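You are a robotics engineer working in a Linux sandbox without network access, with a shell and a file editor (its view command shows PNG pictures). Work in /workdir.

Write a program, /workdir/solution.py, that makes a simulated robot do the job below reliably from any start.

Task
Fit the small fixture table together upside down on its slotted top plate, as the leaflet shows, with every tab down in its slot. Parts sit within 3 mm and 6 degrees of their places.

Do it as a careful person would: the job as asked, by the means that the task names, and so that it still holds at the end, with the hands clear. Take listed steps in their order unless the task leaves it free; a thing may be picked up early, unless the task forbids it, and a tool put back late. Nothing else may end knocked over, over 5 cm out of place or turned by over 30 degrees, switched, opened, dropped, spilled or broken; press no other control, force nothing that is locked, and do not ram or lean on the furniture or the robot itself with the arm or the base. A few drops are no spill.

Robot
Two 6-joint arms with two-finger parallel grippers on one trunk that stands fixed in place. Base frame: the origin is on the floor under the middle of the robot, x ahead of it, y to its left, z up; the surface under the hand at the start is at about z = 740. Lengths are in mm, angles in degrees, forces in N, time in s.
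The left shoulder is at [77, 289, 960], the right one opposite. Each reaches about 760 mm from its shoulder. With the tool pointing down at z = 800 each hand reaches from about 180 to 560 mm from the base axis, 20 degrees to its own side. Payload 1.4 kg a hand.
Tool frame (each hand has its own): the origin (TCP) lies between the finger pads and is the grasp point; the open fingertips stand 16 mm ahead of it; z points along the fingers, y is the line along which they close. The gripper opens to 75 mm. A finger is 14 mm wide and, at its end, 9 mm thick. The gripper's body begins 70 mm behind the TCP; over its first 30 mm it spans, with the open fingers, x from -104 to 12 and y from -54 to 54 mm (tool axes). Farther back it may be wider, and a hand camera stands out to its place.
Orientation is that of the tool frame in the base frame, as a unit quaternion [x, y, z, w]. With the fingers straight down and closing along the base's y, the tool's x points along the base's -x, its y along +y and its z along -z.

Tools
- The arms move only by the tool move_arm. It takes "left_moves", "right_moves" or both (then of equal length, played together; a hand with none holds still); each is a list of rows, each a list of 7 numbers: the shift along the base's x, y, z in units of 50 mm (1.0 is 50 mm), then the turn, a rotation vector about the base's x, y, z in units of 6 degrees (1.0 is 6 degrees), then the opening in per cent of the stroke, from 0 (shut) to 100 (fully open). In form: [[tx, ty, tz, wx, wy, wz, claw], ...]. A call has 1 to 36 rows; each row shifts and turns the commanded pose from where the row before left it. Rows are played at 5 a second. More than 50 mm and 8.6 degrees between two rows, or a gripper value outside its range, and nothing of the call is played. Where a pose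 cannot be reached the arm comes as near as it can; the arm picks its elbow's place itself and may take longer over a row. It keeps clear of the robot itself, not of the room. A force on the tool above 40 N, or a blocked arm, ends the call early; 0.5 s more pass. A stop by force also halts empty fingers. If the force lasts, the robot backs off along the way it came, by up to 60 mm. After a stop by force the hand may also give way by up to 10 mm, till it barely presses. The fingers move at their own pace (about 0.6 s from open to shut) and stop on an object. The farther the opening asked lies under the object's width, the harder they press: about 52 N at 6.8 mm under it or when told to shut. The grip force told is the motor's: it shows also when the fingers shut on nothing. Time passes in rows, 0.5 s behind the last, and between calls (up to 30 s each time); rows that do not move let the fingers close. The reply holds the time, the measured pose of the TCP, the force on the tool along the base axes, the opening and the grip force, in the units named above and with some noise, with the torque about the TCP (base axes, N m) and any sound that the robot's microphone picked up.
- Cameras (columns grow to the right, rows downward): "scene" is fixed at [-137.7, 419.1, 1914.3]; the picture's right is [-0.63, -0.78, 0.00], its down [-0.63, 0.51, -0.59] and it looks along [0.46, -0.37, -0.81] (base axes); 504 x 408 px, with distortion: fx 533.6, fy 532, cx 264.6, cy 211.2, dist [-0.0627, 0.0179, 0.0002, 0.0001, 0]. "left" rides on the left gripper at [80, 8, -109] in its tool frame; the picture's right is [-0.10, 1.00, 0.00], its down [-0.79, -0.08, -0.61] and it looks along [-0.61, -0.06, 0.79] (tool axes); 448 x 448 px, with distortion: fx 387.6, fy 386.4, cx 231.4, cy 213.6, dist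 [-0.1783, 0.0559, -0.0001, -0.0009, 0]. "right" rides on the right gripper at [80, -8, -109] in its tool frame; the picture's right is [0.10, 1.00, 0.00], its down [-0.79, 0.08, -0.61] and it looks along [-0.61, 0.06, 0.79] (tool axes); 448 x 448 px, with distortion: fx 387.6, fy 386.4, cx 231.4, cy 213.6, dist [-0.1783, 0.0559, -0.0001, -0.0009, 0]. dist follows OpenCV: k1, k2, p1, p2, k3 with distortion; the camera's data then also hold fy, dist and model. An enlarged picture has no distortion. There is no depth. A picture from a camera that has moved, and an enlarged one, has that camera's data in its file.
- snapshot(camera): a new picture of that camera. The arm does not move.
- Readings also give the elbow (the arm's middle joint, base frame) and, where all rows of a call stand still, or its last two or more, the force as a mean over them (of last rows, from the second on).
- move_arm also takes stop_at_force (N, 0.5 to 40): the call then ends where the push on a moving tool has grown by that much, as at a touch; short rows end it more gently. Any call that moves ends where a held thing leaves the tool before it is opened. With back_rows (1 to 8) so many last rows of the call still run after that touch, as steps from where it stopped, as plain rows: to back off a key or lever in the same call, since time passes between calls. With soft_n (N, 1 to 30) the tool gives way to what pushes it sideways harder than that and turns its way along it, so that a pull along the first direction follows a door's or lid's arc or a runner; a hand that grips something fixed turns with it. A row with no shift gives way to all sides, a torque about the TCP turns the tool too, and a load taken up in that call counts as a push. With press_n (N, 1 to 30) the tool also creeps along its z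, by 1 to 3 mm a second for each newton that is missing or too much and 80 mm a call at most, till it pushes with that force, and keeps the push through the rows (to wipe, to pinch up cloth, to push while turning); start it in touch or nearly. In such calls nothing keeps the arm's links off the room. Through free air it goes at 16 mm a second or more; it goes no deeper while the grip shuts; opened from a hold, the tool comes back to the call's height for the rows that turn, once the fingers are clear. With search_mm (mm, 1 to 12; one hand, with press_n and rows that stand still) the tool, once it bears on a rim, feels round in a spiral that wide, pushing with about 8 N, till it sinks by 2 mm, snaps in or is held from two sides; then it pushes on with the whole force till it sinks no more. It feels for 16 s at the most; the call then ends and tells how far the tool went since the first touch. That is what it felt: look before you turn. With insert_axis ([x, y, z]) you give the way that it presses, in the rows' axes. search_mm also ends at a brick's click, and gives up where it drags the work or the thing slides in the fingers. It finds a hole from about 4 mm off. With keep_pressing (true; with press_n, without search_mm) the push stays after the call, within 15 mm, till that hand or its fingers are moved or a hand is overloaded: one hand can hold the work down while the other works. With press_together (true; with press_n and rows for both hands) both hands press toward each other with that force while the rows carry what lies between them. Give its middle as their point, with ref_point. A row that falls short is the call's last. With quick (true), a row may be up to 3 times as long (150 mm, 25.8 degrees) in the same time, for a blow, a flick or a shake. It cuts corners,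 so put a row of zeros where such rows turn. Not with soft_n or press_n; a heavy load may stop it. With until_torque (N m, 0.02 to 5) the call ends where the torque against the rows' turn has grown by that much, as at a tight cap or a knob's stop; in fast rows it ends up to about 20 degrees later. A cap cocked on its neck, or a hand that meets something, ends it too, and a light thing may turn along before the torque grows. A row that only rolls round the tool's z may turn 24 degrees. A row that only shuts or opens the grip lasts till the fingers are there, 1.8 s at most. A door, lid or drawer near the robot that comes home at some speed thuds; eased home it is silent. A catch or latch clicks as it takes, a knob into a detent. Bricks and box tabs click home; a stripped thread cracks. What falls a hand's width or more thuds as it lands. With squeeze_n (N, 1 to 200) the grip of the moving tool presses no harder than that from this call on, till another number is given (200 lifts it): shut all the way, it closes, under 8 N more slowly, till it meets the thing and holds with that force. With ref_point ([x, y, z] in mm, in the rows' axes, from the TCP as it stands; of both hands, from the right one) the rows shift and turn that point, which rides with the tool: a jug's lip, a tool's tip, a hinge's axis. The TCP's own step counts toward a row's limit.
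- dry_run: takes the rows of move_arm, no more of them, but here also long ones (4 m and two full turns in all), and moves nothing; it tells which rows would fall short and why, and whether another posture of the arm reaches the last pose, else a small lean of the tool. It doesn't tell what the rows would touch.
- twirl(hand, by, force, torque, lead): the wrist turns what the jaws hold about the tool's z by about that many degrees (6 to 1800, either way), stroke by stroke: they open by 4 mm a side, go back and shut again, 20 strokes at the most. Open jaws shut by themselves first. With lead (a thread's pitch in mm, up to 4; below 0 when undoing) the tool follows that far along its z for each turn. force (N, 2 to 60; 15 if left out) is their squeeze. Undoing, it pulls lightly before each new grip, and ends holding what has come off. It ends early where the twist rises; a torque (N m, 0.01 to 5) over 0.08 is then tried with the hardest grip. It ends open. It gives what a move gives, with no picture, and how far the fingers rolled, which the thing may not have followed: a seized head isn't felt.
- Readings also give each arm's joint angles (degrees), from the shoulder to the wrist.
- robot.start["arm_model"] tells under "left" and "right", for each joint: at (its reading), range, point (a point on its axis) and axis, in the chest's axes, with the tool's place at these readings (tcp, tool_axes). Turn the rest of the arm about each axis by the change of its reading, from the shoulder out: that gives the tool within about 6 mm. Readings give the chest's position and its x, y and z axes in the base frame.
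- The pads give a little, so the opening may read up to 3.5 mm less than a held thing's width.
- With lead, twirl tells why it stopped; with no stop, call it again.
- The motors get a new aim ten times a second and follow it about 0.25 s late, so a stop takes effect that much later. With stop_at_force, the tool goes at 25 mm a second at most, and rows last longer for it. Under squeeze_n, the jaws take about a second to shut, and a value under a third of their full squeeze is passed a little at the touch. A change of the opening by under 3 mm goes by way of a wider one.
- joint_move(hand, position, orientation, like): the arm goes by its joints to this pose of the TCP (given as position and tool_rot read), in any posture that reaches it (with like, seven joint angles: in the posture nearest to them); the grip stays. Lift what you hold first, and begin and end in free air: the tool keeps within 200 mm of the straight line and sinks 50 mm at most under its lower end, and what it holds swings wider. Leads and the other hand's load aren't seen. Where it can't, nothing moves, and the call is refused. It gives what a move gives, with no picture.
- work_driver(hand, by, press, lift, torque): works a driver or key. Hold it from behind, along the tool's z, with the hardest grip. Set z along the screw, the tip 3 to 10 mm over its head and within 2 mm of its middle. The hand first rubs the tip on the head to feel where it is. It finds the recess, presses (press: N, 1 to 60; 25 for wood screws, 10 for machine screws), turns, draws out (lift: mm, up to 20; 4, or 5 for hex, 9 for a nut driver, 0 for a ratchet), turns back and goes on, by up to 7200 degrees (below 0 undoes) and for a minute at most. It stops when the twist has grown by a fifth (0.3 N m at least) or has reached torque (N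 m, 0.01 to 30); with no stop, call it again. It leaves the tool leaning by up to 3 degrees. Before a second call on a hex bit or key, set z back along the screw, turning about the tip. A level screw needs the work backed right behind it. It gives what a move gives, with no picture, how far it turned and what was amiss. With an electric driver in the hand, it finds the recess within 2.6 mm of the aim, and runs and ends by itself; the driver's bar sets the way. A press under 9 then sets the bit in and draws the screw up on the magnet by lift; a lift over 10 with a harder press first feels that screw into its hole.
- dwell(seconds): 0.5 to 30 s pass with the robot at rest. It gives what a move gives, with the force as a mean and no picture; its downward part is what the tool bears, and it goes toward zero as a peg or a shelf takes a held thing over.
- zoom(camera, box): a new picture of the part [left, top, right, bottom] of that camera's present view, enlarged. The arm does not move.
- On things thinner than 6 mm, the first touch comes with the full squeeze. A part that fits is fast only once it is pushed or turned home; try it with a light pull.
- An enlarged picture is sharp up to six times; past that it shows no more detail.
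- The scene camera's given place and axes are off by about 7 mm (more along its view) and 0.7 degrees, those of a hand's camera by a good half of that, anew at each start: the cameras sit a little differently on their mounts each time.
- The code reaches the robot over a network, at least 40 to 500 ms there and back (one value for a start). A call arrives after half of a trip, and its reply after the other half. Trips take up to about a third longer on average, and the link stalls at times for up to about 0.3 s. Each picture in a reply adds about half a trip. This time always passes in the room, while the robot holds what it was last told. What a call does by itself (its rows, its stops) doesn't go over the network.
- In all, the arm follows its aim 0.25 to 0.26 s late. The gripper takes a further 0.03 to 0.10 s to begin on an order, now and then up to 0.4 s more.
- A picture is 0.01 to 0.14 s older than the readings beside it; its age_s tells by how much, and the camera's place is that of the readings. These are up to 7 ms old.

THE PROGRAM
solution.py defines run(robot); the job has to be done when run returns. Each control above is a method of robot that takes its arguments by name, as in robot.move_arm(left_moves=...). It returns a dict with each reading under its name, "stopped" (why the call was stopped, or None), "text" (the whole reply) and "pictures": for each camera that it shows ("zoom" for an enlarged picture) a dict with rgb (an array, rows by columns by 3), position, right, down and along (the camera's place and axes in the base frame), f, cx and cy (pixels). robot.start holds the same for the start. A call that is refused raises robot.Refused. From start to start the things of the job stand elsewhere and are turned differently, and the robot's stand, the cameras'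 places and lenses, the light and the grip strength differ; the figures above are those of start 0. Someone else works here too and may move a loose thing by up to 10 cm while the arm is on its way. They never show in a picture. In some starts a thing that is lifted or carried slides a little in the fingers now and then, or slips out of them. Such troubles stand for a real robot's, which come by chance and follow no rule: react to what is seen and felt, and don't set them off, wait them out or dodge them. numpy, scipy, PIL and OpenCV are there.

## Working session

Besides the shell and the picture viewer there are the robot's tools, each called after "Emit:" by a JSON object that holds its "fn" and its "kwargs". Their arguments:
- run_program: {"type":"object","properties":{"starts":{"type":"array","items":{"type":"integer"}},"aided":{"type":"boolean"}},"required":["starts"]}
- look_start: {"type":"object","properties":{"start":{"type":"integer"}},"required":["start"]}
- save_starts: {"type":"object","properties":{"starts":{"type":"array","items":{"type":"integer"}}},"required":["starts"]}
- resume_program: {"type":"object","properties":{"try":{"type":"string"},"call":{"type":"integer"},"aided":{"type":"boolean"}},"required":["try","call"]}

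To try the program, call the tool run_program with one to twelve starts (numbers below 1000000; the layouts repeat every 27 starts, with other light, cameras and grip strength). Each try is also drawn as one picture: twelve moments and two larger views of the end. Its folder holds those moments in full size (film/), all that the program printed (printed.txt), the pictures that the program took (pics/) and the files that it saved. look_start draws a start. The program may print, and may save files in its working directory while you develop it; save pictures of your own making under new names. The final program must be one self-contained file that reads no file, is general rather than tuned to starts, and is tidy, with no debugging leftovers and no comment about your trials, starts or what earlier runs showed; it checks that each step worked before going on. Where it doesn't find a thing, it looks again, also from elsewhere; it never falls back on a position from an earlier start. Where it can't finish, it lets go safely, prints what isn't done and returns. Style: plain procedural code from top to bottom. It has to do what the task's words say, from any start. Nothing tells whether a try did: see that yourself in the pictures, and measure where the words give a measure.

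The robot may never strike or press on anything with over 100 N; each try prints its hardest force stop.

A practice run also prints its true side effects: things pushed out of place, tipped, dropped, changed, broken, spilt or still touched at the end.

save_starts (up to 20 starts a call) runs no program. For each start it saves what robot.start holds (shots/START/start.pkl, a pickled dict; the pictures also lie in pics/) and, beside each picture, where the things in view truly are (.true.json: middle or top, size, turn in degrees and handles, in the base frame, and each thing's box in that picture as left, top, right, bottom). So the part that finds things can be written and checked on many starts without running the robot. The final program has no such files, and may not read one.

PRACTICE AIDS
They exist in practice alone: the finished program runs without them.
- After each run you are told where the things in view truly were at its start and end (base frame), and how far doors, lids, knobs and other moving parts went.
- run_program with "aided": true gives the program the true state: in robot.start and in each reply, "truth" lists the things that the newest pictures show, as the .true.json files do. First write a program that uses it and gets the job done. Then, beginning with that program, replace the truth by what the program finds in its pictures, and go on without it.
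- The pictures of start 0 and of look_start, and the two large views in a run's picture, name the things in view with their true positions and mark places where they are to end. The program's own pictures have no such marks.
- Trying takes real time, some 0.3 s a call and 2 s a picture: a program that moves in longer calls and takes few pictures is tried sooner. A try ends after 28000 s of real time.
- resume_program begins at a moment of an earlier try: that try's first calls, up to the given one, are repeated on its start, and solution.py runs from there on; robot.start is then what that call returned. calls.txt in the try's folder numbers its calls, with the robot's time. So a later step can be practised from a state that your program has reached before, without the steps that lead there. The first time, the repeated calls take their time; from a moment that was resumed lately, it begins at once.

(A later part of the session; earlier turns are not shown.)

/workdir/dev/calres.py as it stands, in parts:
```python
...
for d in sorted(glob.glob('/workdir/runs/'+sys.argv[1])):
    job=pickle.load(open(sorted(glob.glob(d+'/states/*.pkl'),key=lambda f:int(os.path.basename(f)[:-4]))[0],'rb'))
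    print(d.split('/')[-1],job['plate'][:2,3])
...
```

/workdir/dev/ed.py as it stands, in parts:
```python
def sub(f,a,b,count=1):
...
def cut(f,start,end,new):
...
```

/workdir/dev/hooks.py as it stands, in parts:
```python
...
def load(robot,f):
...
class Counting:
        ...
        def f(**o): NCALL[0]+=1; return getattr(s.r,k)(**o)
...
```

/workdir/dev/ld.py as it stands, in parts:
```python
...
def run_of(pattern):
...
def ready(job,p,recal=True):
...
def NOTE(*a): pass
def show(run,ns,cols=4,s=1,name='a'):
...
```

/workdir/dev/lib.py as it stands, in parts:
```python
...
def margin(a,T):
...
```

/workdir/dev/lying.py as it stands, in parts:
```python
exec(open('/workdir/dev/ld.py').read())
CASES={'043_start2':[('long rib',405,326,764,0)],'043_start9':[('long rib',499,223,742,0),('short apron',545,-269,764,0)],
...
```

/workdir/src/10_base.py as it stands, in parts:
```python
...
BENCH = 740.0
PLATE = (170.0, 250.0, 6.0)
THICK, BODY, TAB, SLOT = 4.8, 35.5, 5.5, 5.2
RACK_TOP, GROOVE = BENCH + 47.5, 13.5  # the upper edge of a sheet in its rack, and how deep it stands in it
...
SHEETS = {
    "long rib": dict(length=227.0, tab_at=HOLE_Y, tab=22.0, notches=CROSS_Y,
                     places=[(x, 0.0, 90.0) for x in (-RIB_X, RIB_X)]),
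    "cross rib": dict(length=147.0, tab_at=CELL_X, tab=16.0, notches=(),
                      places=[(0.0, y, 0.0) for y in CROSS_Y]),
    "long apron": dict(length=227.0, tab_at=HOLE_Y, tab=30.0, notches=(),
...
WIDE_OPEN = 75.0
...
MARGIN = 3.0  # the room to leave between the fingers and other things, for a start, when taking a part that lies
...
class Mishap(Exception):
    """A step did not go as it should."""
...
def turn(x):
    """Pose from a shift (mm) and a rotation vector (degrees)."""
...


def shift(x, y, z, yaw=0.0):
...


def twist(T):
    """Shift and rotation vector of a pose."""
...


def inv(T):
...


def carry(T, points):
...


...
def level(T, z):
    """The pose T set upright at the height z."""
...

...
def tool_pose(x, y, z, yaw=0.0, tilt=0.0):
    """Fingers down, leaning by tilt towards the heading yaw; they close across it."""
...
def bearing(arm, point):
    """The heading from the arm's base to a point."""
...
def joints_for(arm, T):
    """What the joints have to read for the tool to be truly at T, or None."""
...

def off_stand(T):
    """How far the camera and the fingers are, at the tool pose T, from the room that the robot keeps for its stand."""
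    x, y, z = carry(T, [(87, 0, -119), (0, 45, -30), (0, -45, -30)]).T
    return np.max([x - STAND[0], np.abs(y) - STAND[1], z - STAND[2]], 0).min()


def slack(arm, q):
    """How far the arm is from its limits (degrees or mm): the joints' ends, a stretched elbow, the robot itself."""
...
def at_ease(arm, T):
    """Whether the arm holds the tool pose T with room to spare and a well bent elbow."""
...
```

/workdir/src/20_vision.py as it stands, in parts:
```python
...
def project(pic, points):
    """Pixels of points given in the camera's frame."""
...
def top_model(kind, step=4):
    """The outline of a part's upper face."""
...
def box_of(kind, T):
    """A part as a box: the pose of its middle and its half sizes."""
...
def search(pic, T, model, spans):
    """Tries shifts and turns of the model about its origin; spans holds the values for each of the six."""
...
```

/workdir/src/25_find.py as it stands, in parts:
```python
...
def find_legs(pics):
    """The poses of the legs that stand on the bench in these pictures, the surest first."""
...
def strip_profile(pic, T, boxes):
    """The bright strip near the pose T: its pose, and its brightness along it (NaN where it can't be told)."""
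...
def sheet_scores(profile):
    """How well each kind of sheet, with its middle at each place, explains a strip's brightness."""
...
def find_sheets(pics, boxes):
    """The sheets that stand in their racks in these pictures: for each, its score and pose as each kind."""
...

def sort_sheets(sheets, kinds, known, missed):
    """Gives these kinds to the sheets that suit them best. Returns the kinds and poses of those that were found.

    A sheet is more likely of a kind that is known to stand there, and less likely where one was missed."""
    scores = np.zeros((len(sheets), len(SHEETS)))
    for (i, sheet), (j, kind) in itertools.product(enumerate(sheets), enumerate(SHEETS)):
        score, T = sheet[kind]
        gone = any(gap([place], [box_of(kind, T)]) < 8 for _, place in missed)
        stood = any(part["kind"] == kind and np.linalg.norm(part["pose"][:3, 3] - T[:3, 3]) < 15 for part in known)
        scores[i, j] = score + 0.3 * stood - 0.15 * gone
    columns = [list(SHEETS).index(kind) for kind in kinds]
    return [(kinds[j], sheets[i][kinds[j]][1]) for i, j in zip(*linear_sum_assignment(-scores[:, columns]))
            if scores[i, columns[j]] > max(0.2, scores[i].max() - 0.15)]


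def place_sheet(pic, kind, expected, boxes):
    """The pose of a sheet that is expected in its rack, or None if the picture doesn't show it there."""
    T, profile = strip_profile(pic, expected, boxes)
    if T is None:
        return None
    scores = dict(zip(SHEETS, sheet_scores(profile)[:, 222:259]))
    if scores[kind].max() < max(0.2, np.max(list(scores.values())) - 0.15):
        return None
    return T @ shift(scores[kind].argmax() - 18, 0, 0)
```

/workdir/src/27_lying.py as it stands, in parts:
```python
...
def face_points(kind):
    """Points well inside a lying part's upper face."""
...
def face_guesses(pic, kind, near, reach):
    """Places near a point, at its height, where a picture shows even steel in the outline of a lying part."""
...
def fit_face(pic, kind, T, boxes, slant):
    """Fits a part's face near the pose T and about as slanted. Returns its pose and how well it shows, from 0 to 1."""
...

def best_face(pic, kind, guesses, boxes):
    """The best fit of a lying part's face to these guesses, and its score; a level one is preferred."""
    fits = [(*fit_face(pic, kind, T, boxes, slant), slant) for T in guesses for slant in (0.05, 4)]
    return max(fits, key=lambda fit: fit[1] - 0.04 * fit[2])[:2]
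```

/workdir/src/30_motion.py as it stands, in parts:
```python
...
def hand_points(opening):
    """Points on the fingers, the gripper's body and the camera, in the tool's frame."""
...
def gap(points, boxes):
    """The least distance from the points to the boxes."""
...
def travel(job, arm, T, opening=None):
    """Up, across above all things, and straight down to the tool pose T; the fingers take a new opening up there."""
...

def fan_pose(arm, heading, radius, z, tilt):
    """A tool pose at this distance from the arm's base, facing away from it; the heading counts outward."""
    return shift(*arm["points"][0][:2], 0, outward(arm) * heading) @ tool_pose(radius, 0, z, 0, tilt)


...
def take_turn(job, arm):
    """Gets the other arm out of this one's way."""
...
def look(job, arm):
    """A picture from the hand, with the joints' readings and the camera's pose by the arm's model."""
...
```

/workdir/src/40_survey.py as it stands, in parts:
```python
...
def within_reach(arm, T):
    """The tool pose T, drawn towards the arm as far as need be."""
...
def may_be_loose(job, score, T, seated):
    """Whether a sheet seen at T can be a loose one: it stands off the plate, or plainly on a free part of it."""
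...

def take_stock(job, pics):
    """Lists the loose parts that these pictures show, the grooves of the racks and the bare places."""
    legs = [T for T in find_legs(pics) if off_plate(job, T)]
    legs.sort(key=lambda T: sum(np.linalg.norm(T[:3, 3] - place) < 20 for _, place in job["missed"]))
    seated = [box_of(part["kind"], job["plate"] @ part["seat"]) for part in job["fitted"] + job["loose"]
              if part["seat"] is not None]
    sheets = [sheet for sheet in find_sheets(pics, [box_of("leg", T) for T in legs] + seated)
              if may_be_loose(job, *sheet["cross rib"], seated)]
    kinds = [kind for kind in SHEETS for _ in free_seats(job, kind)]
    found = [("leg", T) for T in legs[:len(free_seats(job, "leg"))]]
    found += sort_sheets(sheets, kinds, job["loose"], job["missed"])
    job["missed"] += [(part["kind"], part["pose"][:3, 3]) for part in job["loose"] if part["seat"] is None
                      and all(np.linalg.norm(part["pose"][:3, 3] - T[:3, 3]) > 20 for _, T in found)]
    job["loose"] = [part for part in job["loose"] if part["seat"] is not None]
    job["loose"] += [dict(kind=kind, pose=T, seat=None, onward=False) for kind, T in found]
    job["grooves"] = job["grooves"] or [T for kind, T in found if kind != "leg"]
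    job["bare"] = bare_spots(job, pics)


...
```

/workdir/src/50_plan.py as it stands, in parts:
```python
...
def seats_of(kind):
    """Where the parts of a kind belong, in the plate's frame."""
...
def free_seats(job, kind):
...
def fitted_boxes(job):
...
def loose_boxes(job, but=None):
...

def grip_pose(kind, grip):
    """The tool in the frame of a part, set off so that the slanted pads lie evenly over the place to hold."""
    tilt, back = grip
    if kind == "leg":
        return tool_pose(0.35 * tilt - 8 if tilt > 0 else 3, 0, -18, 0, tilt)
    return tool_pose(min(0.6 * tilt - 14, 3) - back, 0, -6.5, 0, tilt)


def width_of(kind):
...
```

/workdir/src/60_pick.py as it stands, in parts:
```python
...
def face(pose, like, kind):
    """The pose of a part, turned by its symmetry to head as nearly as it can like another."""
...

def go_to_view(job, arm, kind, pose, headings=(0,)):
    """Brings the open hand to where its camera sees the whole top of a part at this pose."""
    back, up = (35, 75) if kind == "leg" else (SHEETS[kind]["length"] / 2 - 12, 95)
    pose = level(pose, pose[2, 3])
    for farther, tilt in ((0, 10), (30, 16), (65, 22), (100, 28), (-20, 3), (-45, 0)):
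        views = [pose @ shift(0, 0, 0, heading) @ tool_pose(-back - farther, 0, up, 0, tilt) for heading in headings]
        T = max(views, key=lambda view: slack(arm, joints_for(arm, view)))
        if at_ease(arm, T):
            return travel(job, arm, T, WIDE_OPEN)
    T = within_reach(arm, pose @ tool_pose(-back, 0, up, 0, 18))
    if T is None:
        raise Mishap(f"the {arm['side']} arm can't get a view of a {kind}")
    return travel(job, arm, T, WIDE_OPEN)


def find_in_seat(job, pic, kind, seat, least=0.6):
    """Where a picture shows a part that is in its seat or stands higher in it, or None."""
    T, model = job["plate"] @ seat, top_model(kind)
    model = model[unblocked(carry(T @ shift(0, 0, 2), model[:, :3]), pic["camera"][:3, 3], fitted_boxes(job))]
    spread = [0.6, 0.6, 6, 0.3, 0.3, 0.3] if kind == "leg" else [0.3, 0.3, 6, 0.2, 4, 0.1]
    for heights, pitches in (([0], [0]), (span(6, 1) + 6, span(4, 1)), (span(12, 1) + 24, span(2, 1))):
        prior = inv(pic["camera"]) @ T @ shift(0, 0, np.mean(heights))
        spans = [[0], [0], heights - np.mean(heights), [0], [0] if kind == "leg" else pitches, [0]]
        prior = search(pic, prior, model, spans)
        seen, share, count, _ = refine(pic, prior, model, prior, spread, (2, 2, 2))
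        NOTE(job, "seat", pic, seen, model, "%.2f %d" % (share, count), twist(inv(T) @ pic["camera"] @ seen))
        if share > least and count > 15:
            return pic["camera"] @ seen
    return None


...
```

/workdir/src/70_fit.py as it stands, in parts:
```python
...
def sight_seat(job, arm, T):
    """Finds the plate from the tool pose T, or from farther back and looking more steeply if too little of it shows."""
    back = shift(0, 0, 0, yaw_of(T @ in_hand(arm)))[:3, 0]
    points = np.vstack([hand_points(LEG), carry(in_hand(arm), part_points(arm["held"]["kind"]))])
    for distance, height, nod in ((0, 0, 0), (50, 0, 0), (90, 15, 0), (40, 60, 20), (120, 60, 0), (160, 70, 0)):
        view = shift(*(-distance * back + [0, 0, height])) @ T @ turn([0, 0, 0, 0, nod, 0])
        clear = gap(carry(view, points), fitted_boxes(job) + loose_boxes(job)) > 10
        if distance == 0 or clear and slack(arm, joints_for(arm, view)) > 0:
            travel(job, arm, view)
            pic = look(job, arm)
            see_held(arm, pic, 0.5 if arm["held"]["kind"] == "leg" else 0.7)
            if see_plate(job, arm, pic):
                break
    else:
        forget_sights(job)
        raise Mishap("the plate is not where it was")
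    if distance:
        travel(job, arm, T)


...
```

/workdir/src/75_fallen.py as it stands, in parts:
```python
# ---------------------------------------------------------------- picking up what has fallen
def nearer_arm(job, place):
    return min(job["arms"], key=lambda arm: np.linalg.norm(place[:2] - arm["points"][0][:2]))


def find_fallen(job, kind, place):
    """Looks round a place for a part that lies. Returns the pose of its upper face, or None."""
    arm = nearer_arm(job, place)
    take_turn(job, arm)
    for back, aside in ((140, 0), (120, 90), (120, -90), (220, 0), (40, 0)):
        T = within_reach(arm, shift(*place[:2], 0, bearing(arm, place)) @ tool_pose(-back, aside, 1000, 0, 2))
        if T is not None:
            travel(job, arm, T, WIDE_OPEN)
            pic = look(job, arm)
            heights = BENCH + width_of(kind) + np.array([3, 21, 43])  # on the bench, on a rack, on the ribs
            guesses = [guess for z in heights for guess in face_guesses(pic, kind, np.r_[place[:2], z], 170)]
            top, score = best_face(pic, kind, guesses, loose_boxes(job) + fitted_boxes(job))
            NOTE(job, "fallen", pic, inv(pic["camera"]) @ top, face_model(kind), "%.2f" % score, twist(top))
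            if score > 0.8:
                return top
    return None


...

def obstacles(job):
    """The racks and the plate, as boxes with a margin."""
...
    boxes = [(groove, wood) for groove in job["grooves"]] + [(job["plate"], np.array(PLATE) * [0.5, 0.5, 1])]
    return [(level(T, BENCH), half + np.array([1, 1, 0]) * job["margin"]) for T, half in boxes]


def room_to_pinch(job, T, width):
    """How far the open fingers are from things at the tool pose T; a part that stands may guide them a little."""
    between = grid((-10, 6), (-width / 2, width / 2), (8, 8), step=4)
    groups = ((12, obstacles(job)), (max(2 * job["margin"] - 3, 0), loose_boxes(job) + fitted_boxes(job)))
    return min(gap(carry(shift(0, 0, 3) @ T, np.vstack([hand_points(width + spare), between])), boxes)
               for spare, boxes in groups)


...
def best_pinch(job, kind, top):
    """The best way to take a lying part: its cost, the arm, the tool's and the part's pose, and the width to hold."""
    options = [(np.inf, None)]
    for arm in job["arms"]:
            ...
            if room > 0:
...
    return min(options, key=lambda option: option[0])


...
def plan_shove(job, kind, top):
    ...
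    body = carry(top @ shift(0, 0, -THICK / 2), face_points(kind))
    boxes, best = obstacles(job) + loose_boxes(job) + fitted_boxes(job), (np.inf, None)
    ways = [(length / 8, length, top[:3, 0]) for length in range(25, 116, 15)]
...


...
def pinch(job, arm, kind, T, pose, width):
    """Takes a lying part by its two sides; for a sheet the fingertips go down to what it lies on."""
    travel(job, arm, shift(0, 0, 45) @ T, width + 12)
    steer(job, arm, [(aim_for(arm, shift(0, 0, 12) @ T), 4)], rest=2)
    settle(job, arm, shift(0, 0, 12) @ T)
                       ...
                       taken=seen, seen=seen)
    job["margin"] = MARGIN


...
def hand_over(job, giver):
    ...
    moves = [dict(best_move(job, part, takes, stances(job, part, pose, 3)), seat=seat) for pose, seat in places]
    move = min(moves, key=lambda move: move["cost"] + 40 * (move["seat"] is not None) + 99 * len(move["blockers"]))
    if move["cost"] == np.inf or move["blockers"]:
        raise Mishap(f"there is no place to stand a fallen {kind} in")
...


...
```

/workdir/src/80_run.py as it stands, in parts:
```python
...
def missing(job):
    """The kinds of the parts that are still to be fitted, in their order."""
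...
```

View /workdir/view/a.png

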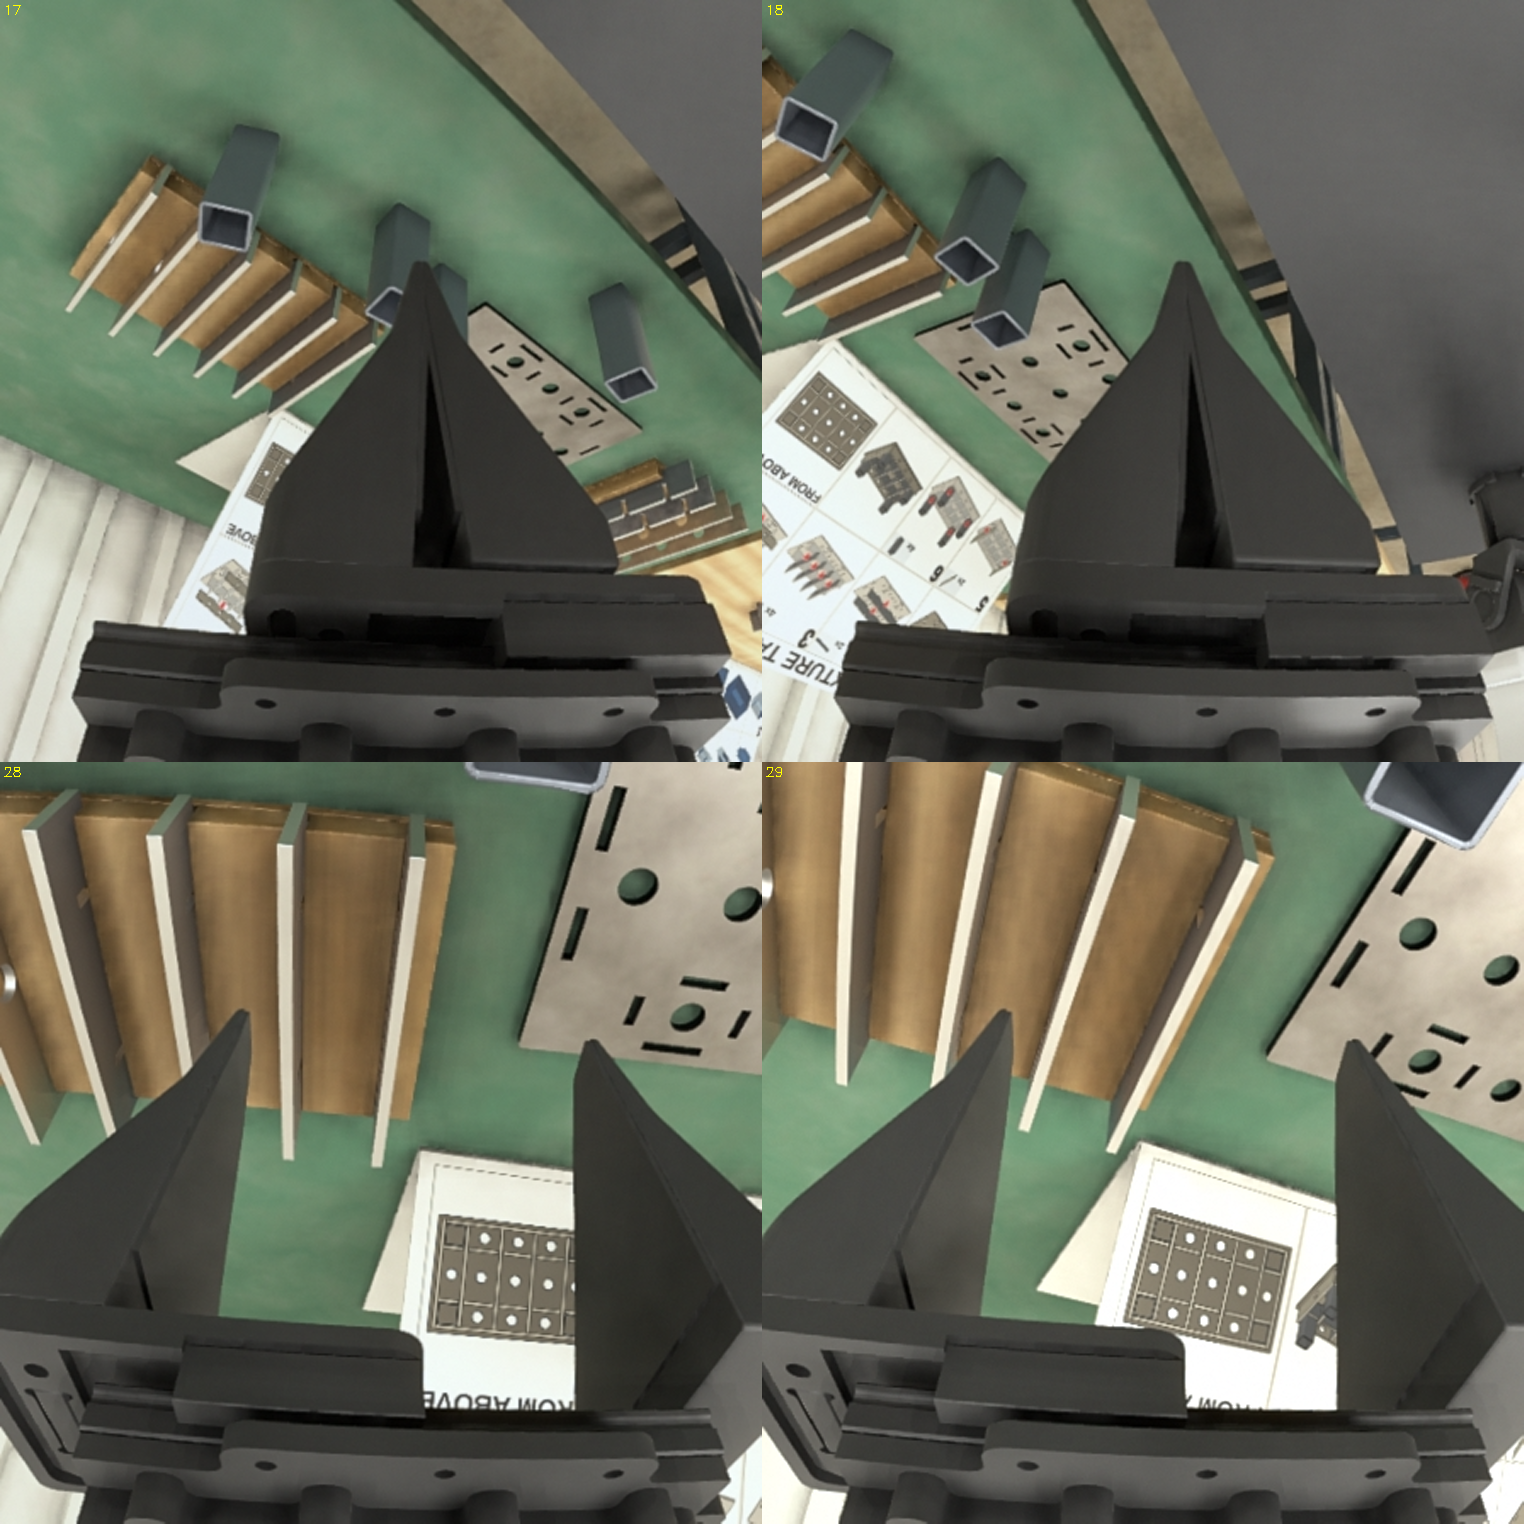

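```bash
cd /workdir; cat > /tmp/t.py <<'E'
exec(open('dev/ld.py').read())
import sys
K=list(SHEETS)
for d in sorted(glob.glob('runs/055_*')+glob.glob('runs/059_*'))[int(sys.argv[1])::2]:
    job,L=run_of(d.split('/')[1])
    fs=sorted(glob.glob(d+'/states/*.pkl'),key=lambda f:int(f.split('/')[-1][:-4]))
    if not fs: continue
    j0=pickle.load(open(fs[0],'rb'))
    sel=[p for p in L[:40] if p['opening']<10 and p['held'] is None and not p.get('marks')]
    pics=[ready(j0,p)[1] for p in sel]
    legs=find_legs(pics); sh=find_sheets(pics,[box_of('leg',T) for T in legs])
    kinds=[k for k in SHEETS for _ in seats_of(k)]
    S=np.array([[s[k][0] for k in K] for s in sh]); cols=[K.index(k) for k in kinds]
    out=[]
    for i,j in zip(*linear_sum_assignment(-S[:,cols])):
        out.append((sh[i][kinds[j]][1][1,3],'%s%.2f'%(''.join(w[0] for w in kinds[j].split()),S[i,cols[j]]-np.delete(S[i],cols[j]).max())))
    close=[]
    for p in L:
        for tag,px in p.get('marks',[]):
            if tag=='inspect' and p['opening']>70:
                arm,pic=ready(j0,p)
                c=[g for g in j0['loose'] if g['kind']!='leg']
                if not c: continue
                e=[np.linalg.norm(project(pic,carry(inv(pic['camera']),[g['pose'][:3,3]]))[0]-px.mean(0)) for g in c]
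                g=c[int(np.nanargmin(e))]
                if len(px)<60 or np.nanmin(e)>45: continue
                T,prof=strip_profile(pic,g['pose'],[box_of(o['kind'],o['pose']) for o in j0['loose'] if o is not g])
                if T is None: continue
                s=sheet_scores(prof)[:,150:331].max(1); k=K.index(g['kind'])
                close.append('%s%.2f'%(''.join(w[0] for w in g['kind'].split()),s[k]-np.delete(s,k).max()))
    print(d[5:],len(sh),' '.join(o for _,o in sorted(out)),'\n      close',' '.join(close),flush=True)
E
(python3 /tmp/t.py 0 > /tmp/o0 2>&1 & python3 /tmp/t.py 1 > /tmp/o1 2>&1; wait); cat /tmp/o0 /tmp/o1
```

```text
055_start190 10 sa0.18 sa0.12 cr0.09 cr0.13 cr0.14 cr0.07 lr0.24 lr0.29 la0.09 la0.08 
      close lr0.32 lr0.30 cr0.16 cr0.22 cr0.18 cr0.21 la0.06 la0.10 sa0.20 sa0.18
055_start195 10 sa0.03 sa0.03 cr0.09 cr0.14 cr0.12 cr0.10 lr0.36 lr0.33 la0.09 la0.06 
      close lr0.40 lr0.39 cr0.19 cr0.20 cr0.17 cr0.16 la0.12 la0.09 sa0.17 cr-0.22 sa0.17
055_start197 10 sa0.19 sa0.12 cr0.19 cr0.13 cr0.10 cr0.08 lr0.33 lr0.32 la0.09 la0.08 
      close lr0.43 lr0.43 lr0.42 lr0.41 cr0.18 cr0.21 cr0.18 cr0.00 la0.10 la0.11 sa0.20 sa0.21
055_start204 10 sa0.16 sa0.19 cr0.14 cr0.18 cr0.11 cr0.16 lr0.34 lr0.37 la0.09 la0.07 
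      close lr0.42 lr0.42 cr0.00 cr0.00 cr0.20 cr0.18 la0.12 la0.09 sa0.21 sa0.18
055_start210 10 sa0.14 sa0.15 cr0.16 cr0.15 cr0.16 cr0.19 lr0.33 lr0.37 la0.07 la0.10 
      close lr0.44 lr0.41 cr0.19 cr0.19 cr0.19 cr0.19 la0.09 la0.12 sa0.19 sa0.21
055_start213 10 sa0.09 sa0.08 cr0.08 cr0.04 cr0.10 cr0.18 lr0.39 lr0.29 la0.10 la0.10 
      close lr0.41 lr0.35 cr0.19 cr0.20 cr0.19 cr0.22 la0.09 la0.12 sa0.20 sa0.20
059_start248 10 sa0.07 sa0.08 cr0.02 cr0.19 cr0.19 cr0.19 lr0.33 lr0.36 la0.12 la0.10 
      close 
059_start253 10 sa0.07 sa0.03 cr0.13 cr0.06 cr0.01 cr0.20 lr0.40 lr0.42 la0.11 la0.05 
      close 
059_start259 10 sa0.07 sa0.14 cr0.16 cr0.19 cr0.11 cr0.20 lr0.31 lr0.31 la0.10 la0.10 
      close 
055_start193 11 sa0.15 sa0.11 cr0.15 cr0.19 cr0.19 cr0.15 lr0.27 lr0.27 la0.09 la0.09 
      close lr0.36 lr0.38 cr0.19 cr0.19 cr0.20 cr0.18 la0.09 la0.12 sa0.18 sa0.19
055_start196 10 sa0.08 sa0.14 cr0.15 cr0.17 cr0.16 cr0.10 lr0.34 lr0.38 la0.12 la0.09 
      close lr0.44 lr0.43 cr0.18 cr0.18 cr0.19 cr0.19 la0.09 la0.12 sa0.20 sa0.19
055_start202 11 sa0.07 sa0.00 cr0.13 cr0.12 cr0.12 cr0.04 lr0.24 lr0.31 la0.09 la0.10 
      close lr0.47 lr0.44 cr0.19 cr0.18 cr0.21 cr0.00 la0.08 la0.11 sa0.10 sa0.20
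055_start206 11 sa0.11 sa0.07 cr0.15 cr0.13 cr0.14 cr0.16 lr0.34 lr0.29 la0.09 la0.08 
      close lr0.41 lr0.43 cr0.16 cr0.19 cr0.17 cr0.19 la0.09 la0.12 sa0.17 sa0.18
055_start212 10 sa0.05 sa0.13 cr0.11 cr0.10 cr0.10 cr0.09 lr0.43 lr0.36 la0.10 la0.10 
      close lr0.35 lr0.37 cr0.16 cr0.17 cr0.17 cr0.15 la0.12 la0.09 sa0.19 sa0.19
055_start214 10 sa0.08 sa0.07 cr0.15 cr0.09 cr0.06 cr0.16 lr0.26 lr0.32 la0.12 la0.09 
      close lr0.36 lr0.28 cr0.22 cr0.17 cr0.21 cr0.18 la0.10 la0.12 la0.12 la0.12 sa0.21 sa0.19
059_start245 10 sa0.07 sa0.09 cr0.18 cr0.08 cr0.05 cr0.12 lr0.34 lr0.33 la0.11 la0.08 
      close 
059_start250 10 sa0.10 sa0.13 cr0.12 cr0.12 cr0.15 cr0.08 lr0.29 lr0.39 la0.12 la0.08 
      close cr0.02
059_start256 10 sa0.04 cr-0.01 cr0.14 cr0.16 cr0.15 sa0.01 lr0.30 lr0.31 la0.09 la0.10 
      close 
059_start262 10 sa0.11 sa0.12 cr0.13 cr0.10 cr0.05 cr0.15 lr0.35 lr0.42 la0.11 la0.07 
      close 
```

```bash
cd /workdir; sed -n '1,45p' src/40_survey.py | sed -n '/^def within_reach/,/^def /p'; python3 - <<'E'
exec(open('dev/ld.py').read())
job=pickle.load(open('runs/059_start248/states/106.pkl','rb')); job['margin']=3
top=turn([350.9,-55.4,749.9,0,0,176.5]); b=best_pinch(job,'cross rib',top); T=b[2]
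print(b[0],b[1]['side'],twist(T),np.degrees(np.arccos(-T[2,2])))
P=carry(T,hand_points(53.))
for p in job['loose']:
    g=gap(P,[box_of(p['kind'],p['pose'])])
    if g<30: print(p['kind'],p['pose'][:2,3],g)
job['margin']=0; print([round(gap(P,[o]),1) for o in obstacles(job)])
job['margin']=6
top=turn([245.9,-49,745.3,0,0,173.1]); b=best_pinch(job,'cross rib',top); T=b[2]
print(b[0],b[1]['side'],twist(T),np.degrees(np.arccos(-T[2,2])),off_stand(T),carry(T, [(87, 0, -119), (0, 45, -30), (0, -45, -30),(-104,0,-70),(-44,0,-200)]))
show('059_start248',[33,36,38,45],4,0.9)
show('059_start245',[32,33,37,40],4,0.9,'b')
a=cv2.imread('view/a.png'); b=cv2.imread('view/b.png'); cv2.imwrite('view/a.png',np.vstack([a,b]))
E
```

```text
def within_reach(arm, T):
    """The tool pose T, drawn towards the arm as far as need be."""
    back = shift(0, 0, 0, bearing(arm, T[:3, 3]))[:3, 0]
    for distance in range(0, 300, 15):
        if at_ease(arm, shift(*(-distance * back)) @ T):
            return shift(*(-distance * back)) @ T
    return None


def fan_views(job, arm, second):
6.408679274338207 right [296.99 -54.86 761.39   5.41 176.92  -0.14] 3.0000000000000444
leg [234.73 -83.68] 23.31550733917893
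[np.float64(107.3), np.float64(71.3), np.float64(40.1), np.float64(144.7), np.float64(30.2), np.float64(182.3), np.float64(289.5), np.float64(334.5), np.float64(425.6), np.float64(379.8), np.float64(0.0)]
22.335406441308614 right [ 192.42  -45.3   757.4  -177.98   10.73   18.71] 11.999999999999988 13.201131681014544 [[301.46 -58.49 855.71]
 [193.2  -90.72 786.74]
 [204.01  -1.37 786.74]
 [105.87 -34.82 847.49]
 [190.97 -45.12 962.18]]
```

View /workdir/view/a.png

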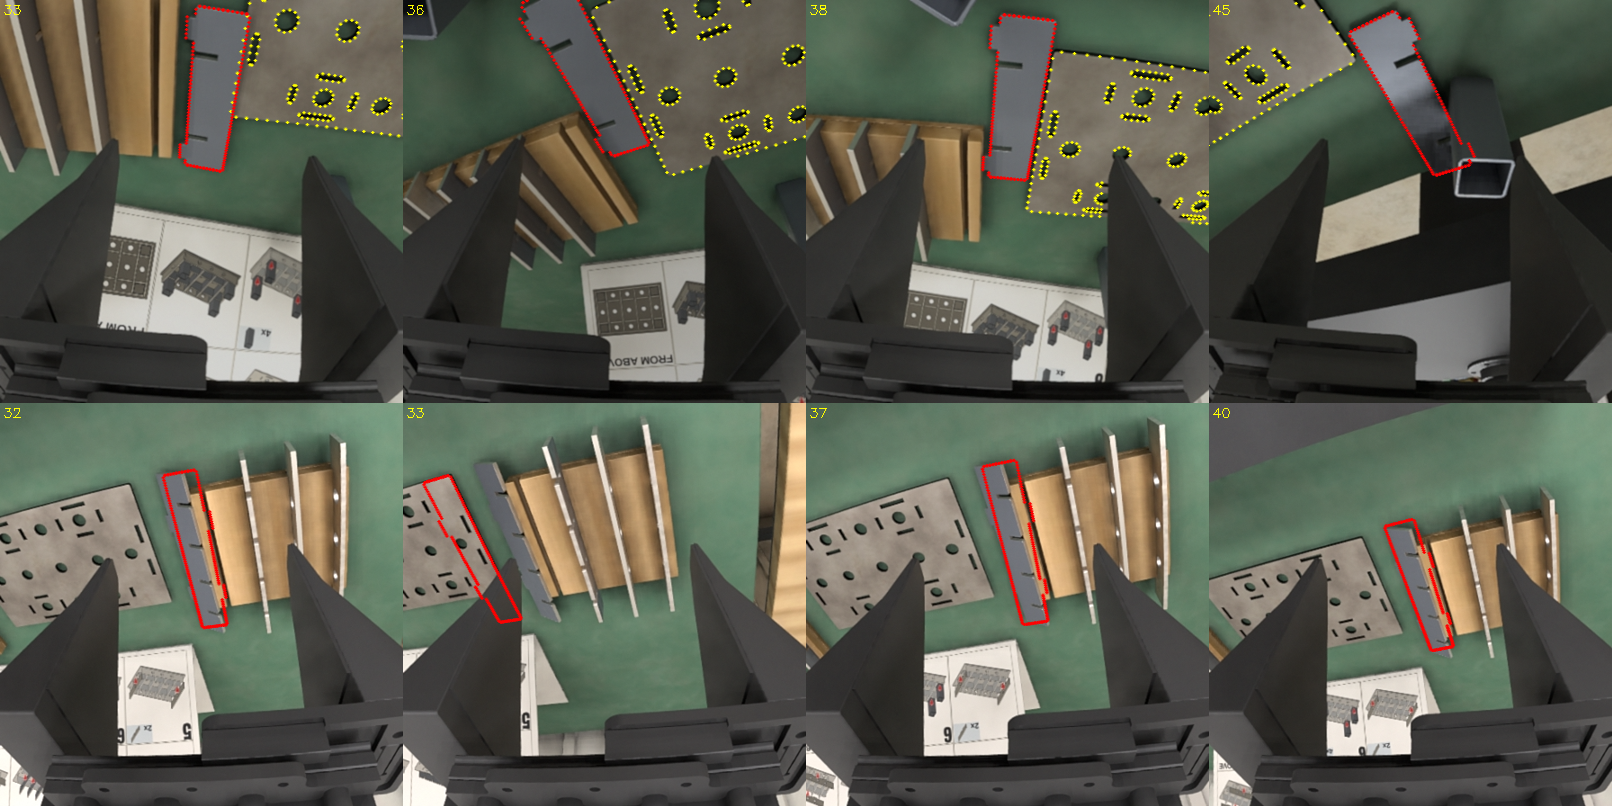

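```bash
cd /workdir; cat > /tmp/e.py <<'E'
exec(open('dev/ed.py').read())
F='75_fallen.py'
cut('27_lying.py','def best_face',None,'')
s=open('src/27_lying.py').read().rstrip()+'\n'; open('src/27_lying.py','w').write(s)
cut(F,'def nearer_arm','def find_fallen','''def obstacles(job, margin):
    """The racks and the plate, as boxes that are wider by a margin."""
    wood = np.array([81, 12, RACK_TOP - BENCH - BODY - TAB + GROOVE])
    boxes = [(groove, wood) for groove in job["grooves"]] + [(job["plate"], np.array(PLATE) * [0.5, 0.5, 1])]
    return [(level(T, BENCH), half + [margin, margin, 0]) for T, half in boxes]


def standing_boxes(job):
    return loose_boxes(job) + fitted_boxes(job)


def bedded(job, pic, kind, top):
    """A face's pose, moved along the line of sight till the part rests on what is under it; None if nothing is."""
    points, is_level = carry(top @ shift(0, 0, -width_of(kind)), face_points(kind)), top[2, 2] > 0.9997
    tops = [BENCH] + [carry(T, half)[2] for T, half in obstacles(job, 0) + standing_boxes(job)
                      if gap(points * [1, 1, 0] + [0, 0, T[2, 3]], [(T, half)]) < (1 if is_level else 14)]
    if not is_level:
        return top if len(tops) > 1 and points[:, 2].min() < max(tops) + 8 else None
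    rise, sight = min(np.array(tops) + 1.5 - points[:, 2].mean(), key=abs), top[:3, 3] - pic["camera"][:3, 3]
    return shift(*sight * rise / sight[2]) @ top if abs(rise) < 9 else None


def best_face(job, pic, kind, guesses):
    """The best fit of a lying part's face to these guesses, and its score; a level one is preferred."""
    tries = [(T, slant) for T in guesses for slant in (0.05, 4)]
    if kind != "leg":  # a sheet may lean on a rack
        tries += [(level(T, BENCH + 13) @ turn([0, aside, 0, roll, 0, 0]), 4)
                  for T in guesses[:4] for roll in (-33, 33) for aside in (-5, 5)]
    best = (0.0, guesses[0], 0.0)
    for T, slant in tries:
        if best[0] < 1 - 0.04 * slant:
            top, score = fit_face(pic, kind, T, standing_boxes(job), slant)
            top = bedded(job, pic, kind, top)
            if top is not None and score - 0.04 * slant > best[0]:
                best = (score - 0.04 * slant, top, score)
    return best[1:]


''')
sub(F,'best_face(pic, kind, guesses, loose_boxes(job) + fitted_boxes(job))','best_face(job, pic, kind, guesses)',2)
s=open('src/'+F).read(); i=s.index('def obstacles(job):'); j=s.index('def room_to_pinch'); s=s[:i]+s[j:]
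s=s.replace('obstacles(job) + loose_boxes(job) + fitted_boxes(job)','obstacles(job, job["margin"]) + standing_boxes(job)')
s=s.replace('((12, obstacles(job)), (max(2 * job["margin"] - 3, 0), loose_boxes(job) + fitted_boxes(job)))','((12, obstacles(job, job["margin"])), (max(2 * job["margin"] - 3, 0), standing_boxes(job)))')
s=s.replace('''def standing_boxes(job):
    return loose_boxes(job) + fitted_boxes(job)


''','')
open('src/'+F,'w').write(s)
sub('50_plan.py','def grip_pose','''def standing_boxes(job):
    return loose_boxes(job) + fitted_boxes(job)


def grip_pose''')
sub('70_fit.py','fitted_boxes(job) + loose_boxes(job)','standing_boxes(job)')
sub('30_motion.py','def fan_pose','''def nearer_arm(job, place):
    return min(job["arms"], key=lambda arm: np.linalg.norm(place[:2] - arm["points"][0][:2]))


def fan_pose''')
sub(F,'''    move = min(moves, key=lambda move: move["cost"] + 40 * (move["seat"] is not None) + 99 * len(move["blockers"]))
''','''    seating = 40 if kind == missing(job)[0] else 90  # a groove is easier, and keeps to the leaflet's order
    move = min(moves, key=lambda move: move["cost"] + seating * (move["seat"] is not None) + 99 * len(move["blockers"]))
''')
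sub(F,'''                options.append((cost + max(0, 15 - room) + 3 * max(0, 4 - clear), arm, T, pose, width))''',
'''                cost += max(0, 15 - room) + 3 * max(0, 4 - clear) + 6 * job["failed"].count((kind, arm["side"], None))
                options.append((cost, arm, T, pose, width))''')
sub(F,'''    travel(job, arm, shift(0, 0, 45) @ T, width + 12)
''','''    job["failed"].append((kind, arm["side"], None))  # till it has worked
    travel(job, arm, shift(0, 0, 45) @ T, width + 12)
''')
sub(F,'''    job["margin"] = MARGIN
''','''    job["failed"], job["margin"] = job["failed"][:-1], MARGIN
''')
sub('10_base.py' if 'def off_stand' in open('src/10_base.py').read() else '30_motion.py','[(87, 0, -119), (0, 45, -30), (0, -45, -30)]','[(87, 0, -119), (0, 45, -30), (0, -45, -30), (-104, 0, -70)]')
sub('30_motion.py','How far the camera and the fingers are, at the tool pose T,','How far the hand is, at the tool pose T,')

# a close look at sheets in doubt
cut('25_find.py','def sort_sheets','def place_sheet','''def sort_sheets(sheets, kinds, known, missed):
    """Gives these kinds to the sheets that suit them best. Returns each such sheet, its kind, and that kind's lead.

    A sheet is more likely of a kind that is known to stand there, and less likely where one was missed."""
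    scores = np.zeros((len(sheets), len(SHEETS)))
    for (i, sheet), (j, kind) in itertools.product(enumerate(sheets), enumerate(SHEETS)):
        score, T = sheet[kind]
        gone = any(gap([place], [box_of(kind, T)]) < 8 for _, place in missed)
        stood = any(part["kind"] == kind and np.linalg.norm(part["pose"][:3, 3] - T[:3, 3]) < 15 for part in known)
        scores[i, j] = score + 0.3 * stood - 0.15 * gone
    columns = [list(SHEETS).index(kind) for kind in kinds]
    return [(sheets[i], kinds[j], scores[i, columns[j]] - np.delete(scores[i], columns[j]).max())
            for i, j in zip(*linear_sum_assignment(-scores[:, columns])) if scores[i, columns[j]] > 0.2]


''')
sub('40_survey.py','def take_stock','''def look_closer(job, sheet, kind, boxes):
    """Scores a sheet anew from close by, where it can be seen so; the differences between the kinds count double."""
    pose = sheet[kind][1]
    arm = nearer_arm(job, pose[:3, 3])
    view = view_of(arm, kind, face(pose, shift(0, 0, 0, bearing(arm, pose[:3, 3])), kind), (0,))
    if view is not None:
        take_turn(job, arm)
        travel(job, arm, view, WIDE_OPEN)
        pic = look(job, arm)
        T, profile = strip_profile(pic, pose, boxes)
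        if T is not None:
            scores = sheet_scores(profile)[:, 150:331]
            NOTE(job, "closer", pic, inv(pic["camera"]) @ T, top_model(kind), kind, pose[:2, 3], 100 * np.array([sheet[k][0] for k in SHEETS]), 100 * scores.max(1))
            for other, row in zip(SHEETS, scores):
                sheet[other] = (3 * row.max() - 2 * scores.max(), T @ shift(row.argmax() - 90, 0, 0))


def tell_sheets(job, sheets, boxes):
    """The kinds and poses of the loose ones among these sheets; those in doubt are looked at from close by."""
    kinds, looked = [kind for kind in SHEETS for _ in free_seats(job, kind)], set()
    while True:
        found = sort_sheets(sheets, kinds, job["loose"], job["missed"])
        doubtful = [(sheet, kind) for sheet, kind, lead in found if lead < 0.055 and id(sheet) not in looked]
        if not doubtful:
            return [(kind, sheet[kind][1]) for sheet, kind, lead in found if lead > -0.15]
        look_closer(job, *doubtful[0], boxes)
        looked.add(id(doubtful[0][0]))


def take_stock''')
sub('40_survey.py','count double','count threefold')
sub('40_survey.py','''    sheets = [sheet for sheet in find_sheets(pics, [box_of("leg", T) for T in legs] + seated)
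              if may_be_loose(job, *sheet["cross rib"], seated)]
    kinds = [kind for kind in SHEETS for _ in free_seats(job, kind)]
    found = [("leg", T) for T in legs[:len(free_seats(job, "leg"))]]
    found += sort_sheets(sheets, kinds, job["loose"], job["missed"])
''','''    boxes = [box_of("leg", T) for T in legs] + seated
    sheets = [sheet for sheet in find_sheets(pics, boxes) if may_be_loose(job, *sheet["cross rib"], seated)]
    found = [("leg", T) for T in legs[:len(free_seats(job, "leg"))]] + tell_sheets(job, sheets, boxes)
''')
cut('60_pick.py','def go_to_view','def find_in_seat','''def view_of(arm, kind, pose, headings):
    """A tool pose from which the hand's camera sees the whole top of a part at this pose, or None."""
    back, up = (35, 75) if kind == "leg" else (SHEETS[kind]["length"] / 2 - 12, 95)
    pose = level(pose, pose[2, 3])
    for farther, tilt in ((0, 10), (30, 16), (65, 22), (100, 28), (-20, 3), (-45, 0)):
        views = [pose @ shift(0, 0, 0, heading) @ tool_pose(-back - farther, 0, up, 0, tilt) for heading in headings]
        T = max(views, key=lambda view: slack(arm, joints_for(arm, view)))
        if at_ease(arm, T):
            return T
    return within_reach(arm, pose @ tool_pose(-back, 0, up, 0, 18))


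def go_to_view(job, arm, kind, pose, headings):
    T = view_of(arm, kind, pose, headings)
    if T is None:
        raise Mishap(f"the {arm['side']} arm can't get a view of a {kind}")
    travel(job, arm, T, WIDE_OPEN)


''')
E
python3 /tmp/e.py; grep -n "go_to_view\|sort_sheets\|best_face" src/*.py | cut -c1-140
cat > /tmp/t.py <<'E'
exec(open('dev/ld.py').read())
import sys,re
runs=['059_start245','059_start248','059_start262','059_start256','059_start253','059_start250','058_start241','056_start216','056_start221','056_start230','056_start234','056_start241','056_start225','056_start238']
for run in runs[int(sys.argv[1])::2]:
    try: job0,L=run_of(run)
    except Exception as e: continue
    job=None; n=0
    for l in open(f'runs/{run}/log.txt'):
        m=re.match(r'---- call (\d+) FALLEN (.*) \[(.*)\]',l)
        if m:
            job=pickle.load(open(f'runs/{run}/states/{m[1]}.pkl','rb')); job['margin']=3; kind=m[2]; place=np.array(m[3].split(),float); top=None
        m=re.search(r'(fallen|lying) #(\d+) (\S+) \[(.*)\]',l)
        if m and job and n<7:
            n+=1; old=np.array(m[4].split(),float); arm,pic=ready(job,L[int(m[2])],False); t=time.time()
            if m[1]=='fallen':
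                guesses=[g for z in BENCH+width_of(kind)+np.array([3,21,43]) for g in face_guesses(pic,kind,np.r_[place[:2],z],170)]
            else:
                guesses=[top,level(top,top[2,3])]+face_guesses(pic,kind,top[:3,3],60)
            T,score=best_face(job,pic,kind,guesses)
            if float(m[3])>0.8: top=turn(old)
            print(run[4:],m[1],m[2],m[3],old.round(0),'-> %.2f'%score,twist(T).round(0),'%.1fs'%(time.time()-t),flush=True)
E
(python3 /tmp/t.py 0 > /tmp/o0 2>&1 & python3 /tmp/t.py 1 > /tmp/o1 2>&1; wait); cat /tmp/o0 /tmp/o1 | tr -s ' ' | sed 's/\. / /g; s/\.\]/]/g'
```

```text
src/25_find.py:238:def sort_sheets(sheets, kinds, known, missed):
src/40_survey.py:139:    found += sort_sheets(sheets, kinds, job["loose"], job["missed"])
src/60_pick.py:10:def go_to_view(job, arm, kind, pose, headings=(0,)):
src/60_pick.py:62:        go_to_view(job, arm, kind, expected, headings)
src/75_fallen.py:22:def best_face(job, pic, kind, guesses):
src/75_fallen.py:49:            top, score = best_face(job, pic, kind, guesses)
src/75_fallen.py:60:        go_to_view(job, arm, kind, shift(0, 0, 45) @ top, headings)
src/75_fallen.py:68:        fit, score = best_face(job, pic, kind, guesses)
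start245 fallen 32 0.27 [407 242 748 -0 0 -2] -> 0.83 [ 401 238 761 0 43 -174] 4.6s
start245 fallen 33 0.31 [ 410 170 738 -0 0 -179] -> 0.47 [403 179 760 -30 2 -0] 4.8s
start245 fallen 34 0.36 [ 410 238 733 -0 0 -179] -> 0.92 [ 400 236 763 -2 45 -174] 7.0s
start245 fallen 35 0.00 [437 370 748 0 0 180] -> 0.00 [437 370 748 0 0 180] 3.2s
start245 fallen 36 0.59 [317 189 810 -0 -0 0] -> 0.80 [406 234 751 35 -0 1] 6.2s
start245 fallen 37 0.29 [404 241 756 0 0 -3] -> 0.92 [406 234 751 35 -2 2] 4.4s
start245 fallen 38 0.26 [400 195 787 -0 0 1] -> 0.25 [407 174 746 0 -0 1] 6.2s
start262 fallen 32 0.76 [ 602 -169 758 15 -17 -96] -> 0.35 [ 612 -164 746 -0 -0 75] 6.1s
start262 fallen 33 0.56 [ 599 -58 784 0 -0 -114] -> 0.00 [ 453 -274 748 -0 -0 -168] 3.9s
start262 fallen 34 0.46 [ 621 -134 744 0 0 83] -> 0.46 [ 619 -135 746 0 0 83] 5.2s
start262 fallen 35 0.61 [ 567 -126 792 -15 -14 82] -> 0.21 [ 609 -160 746 -0 0 83] 4.8s
start262 fallen 36 0.43 [ 576 -107 797 0 -0 -97] -> 0.36 [ 608 -165 746 0 -0 -97] 4.8s
start262 fallen 37 0.39 [589 -65 793 -0 -0 78] -> 0.00 [ 612 -165 748 0 0 80] 2.9s
start262 fallen 38 0.58 [368 -59 799 1 2 -1] -> 0.00 [ 465 -257 748 0 0 12] 2.8s
start253 fallen 32 0.96 [450 -82 753 1 -16 177] -> 0.96 [450 -82 753 1 -16 177] 4.8s
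start253 lying 33 0.93 [450 -79 753 1 -16 177] -> 0.93 [450 -79 753 1 -16 177] 1.2s
start221 fallen 71 0.00 [502 577 748 0 0 24] -> 0.00 [502 577 748 0 0 24] 2.9s
start221 fallen 72 0.00 [564 409 748 0 0 8] -> 0.00 [564 409 748 0 0 8] 2.8s
start221 fallen 73 0.00 [517 557 748 -0 -0 -96] -> 0.00 [517 557 748 -0 -0 -96] 2.8s
start221 fallen 74 0.00 [282 399 748 0 0 -76] -> 0.00 [282 399 748 0 0 -76] 3.1s
start221 fallen 75 0.93 [413 132 788 0 0 -62] -> 0.93 [413 132 788 0 0 -62] 3.7s
start221 lying 76 0.83 [414 134 790 0 0 -62] -> 0.83 [415 133 788 0 0 -62] 2.4s
start221 fallen 80 0.95 [415 126 788 0 0 -61] -> 0.95 [415 126 789 0 0 -61] 3.8s
start234 fallen 65 0.97 [504 266 768 -0 0 -2] -> 0.97 [505 266 766 -0 0 -2] 3.6s
start234 lying 66 0.97 [505 264 767 -0 0 -2] -> 0.97 [505 264 766 -0 0 -2] 1.3s
start225 fallen 32 0.45 [646 212 779 0 0 -86] -> 0.33 [521 176 752 0 0 0] 4.2s
start225 fallen 33 0.00 [628 221 748 0 0 156] -> 0.00 [628 221 748 0 0 156] 3.1s
start225 fallen 34 0.00 [ 508 466 748 -0 -0 -164] -> 0.00 [ 508 466 748 -0 -0 -164] 3.6s
start225 fallen 35 0.23 [510 182 770 -0 -0 -1] -> 0.21 [524 174 746 -0 -0 -1] 3.6s
start225 fallen 36 0.45 [640 212 787 0 0 -86] -> 0.39 [520 175 746 0 0 1] 5.8s
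start225 fallen 37 0.00 [ 628 432 748 -0 -0 -172] -> 0.00 [ 628 432 748 -0 -0 -172] 3.2s
start225 fallen 38 0.27 [471 171 738 0 0 0] -> 0.27 [467 176 746 0 0 0] 4.3s
start248 fallen 32 0.90 [455 -62 754 2 -14 176] -> 0.90 [455 -62 754 1 -14 176] 7.8s
start248 lying 33 0.88 [456 -58 752 2 -14 176] -> 0.88 [456 -58 753 1 -14 176] 1.8s
start248 lying 34 0.68 [351 -57 750 -0 -0 176] -> 0.34 [389 -59 746 -0 -0 176] 4.3s
start248 lying 35 0.74 [355 -57 745 0 -0 176] -> 0.37 [394 -61 746 0 -0 -4] 3.5s
start248 lying 36 0.78 [351 -55 750 -0 0 176] -> 0.35 [389 -59 746 -0 0 177] 4.0s
start248 fallen 37 0.80 [354 -56 745 0 -0 176] -> 0.80 [354 -57 746 0 -0 176] 7.8s
Traceback (most recent call last):
 File "/tmp/t.py", line 18, in <module>
 guesses=[top,level(top,top[2,3])]+face_guesses(pic,kind,top[:3,3],60)
 ~~~^^^^^
TypeError: 'NoneType' object is not subscriptable
Traceback (most recent call last):
  File "/tmp/e.py", line 80, in <module>
    sub('30_motion.py','How far the camera and the fingers are, at the tool pose T,','How far the hand is, at the tool pose T,')
    ~~~^^^^^^^^^^^^^^^^^^^^^^^^^^^^^^^^^^^^^^^^^^^^^^^^^^^^^^^^^^^^^^^^^^^^^^^^^^^^^^^^^^^^^^^^^^^^^^^^^^^^^^^^^^^^^^^^^^^^^^^^^
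  File "<string>", line 2, in sub
AssertionError: ('/workdir/src/30_motion.py', 'How far the camera and the fingers are, at the tool pose T,')
```

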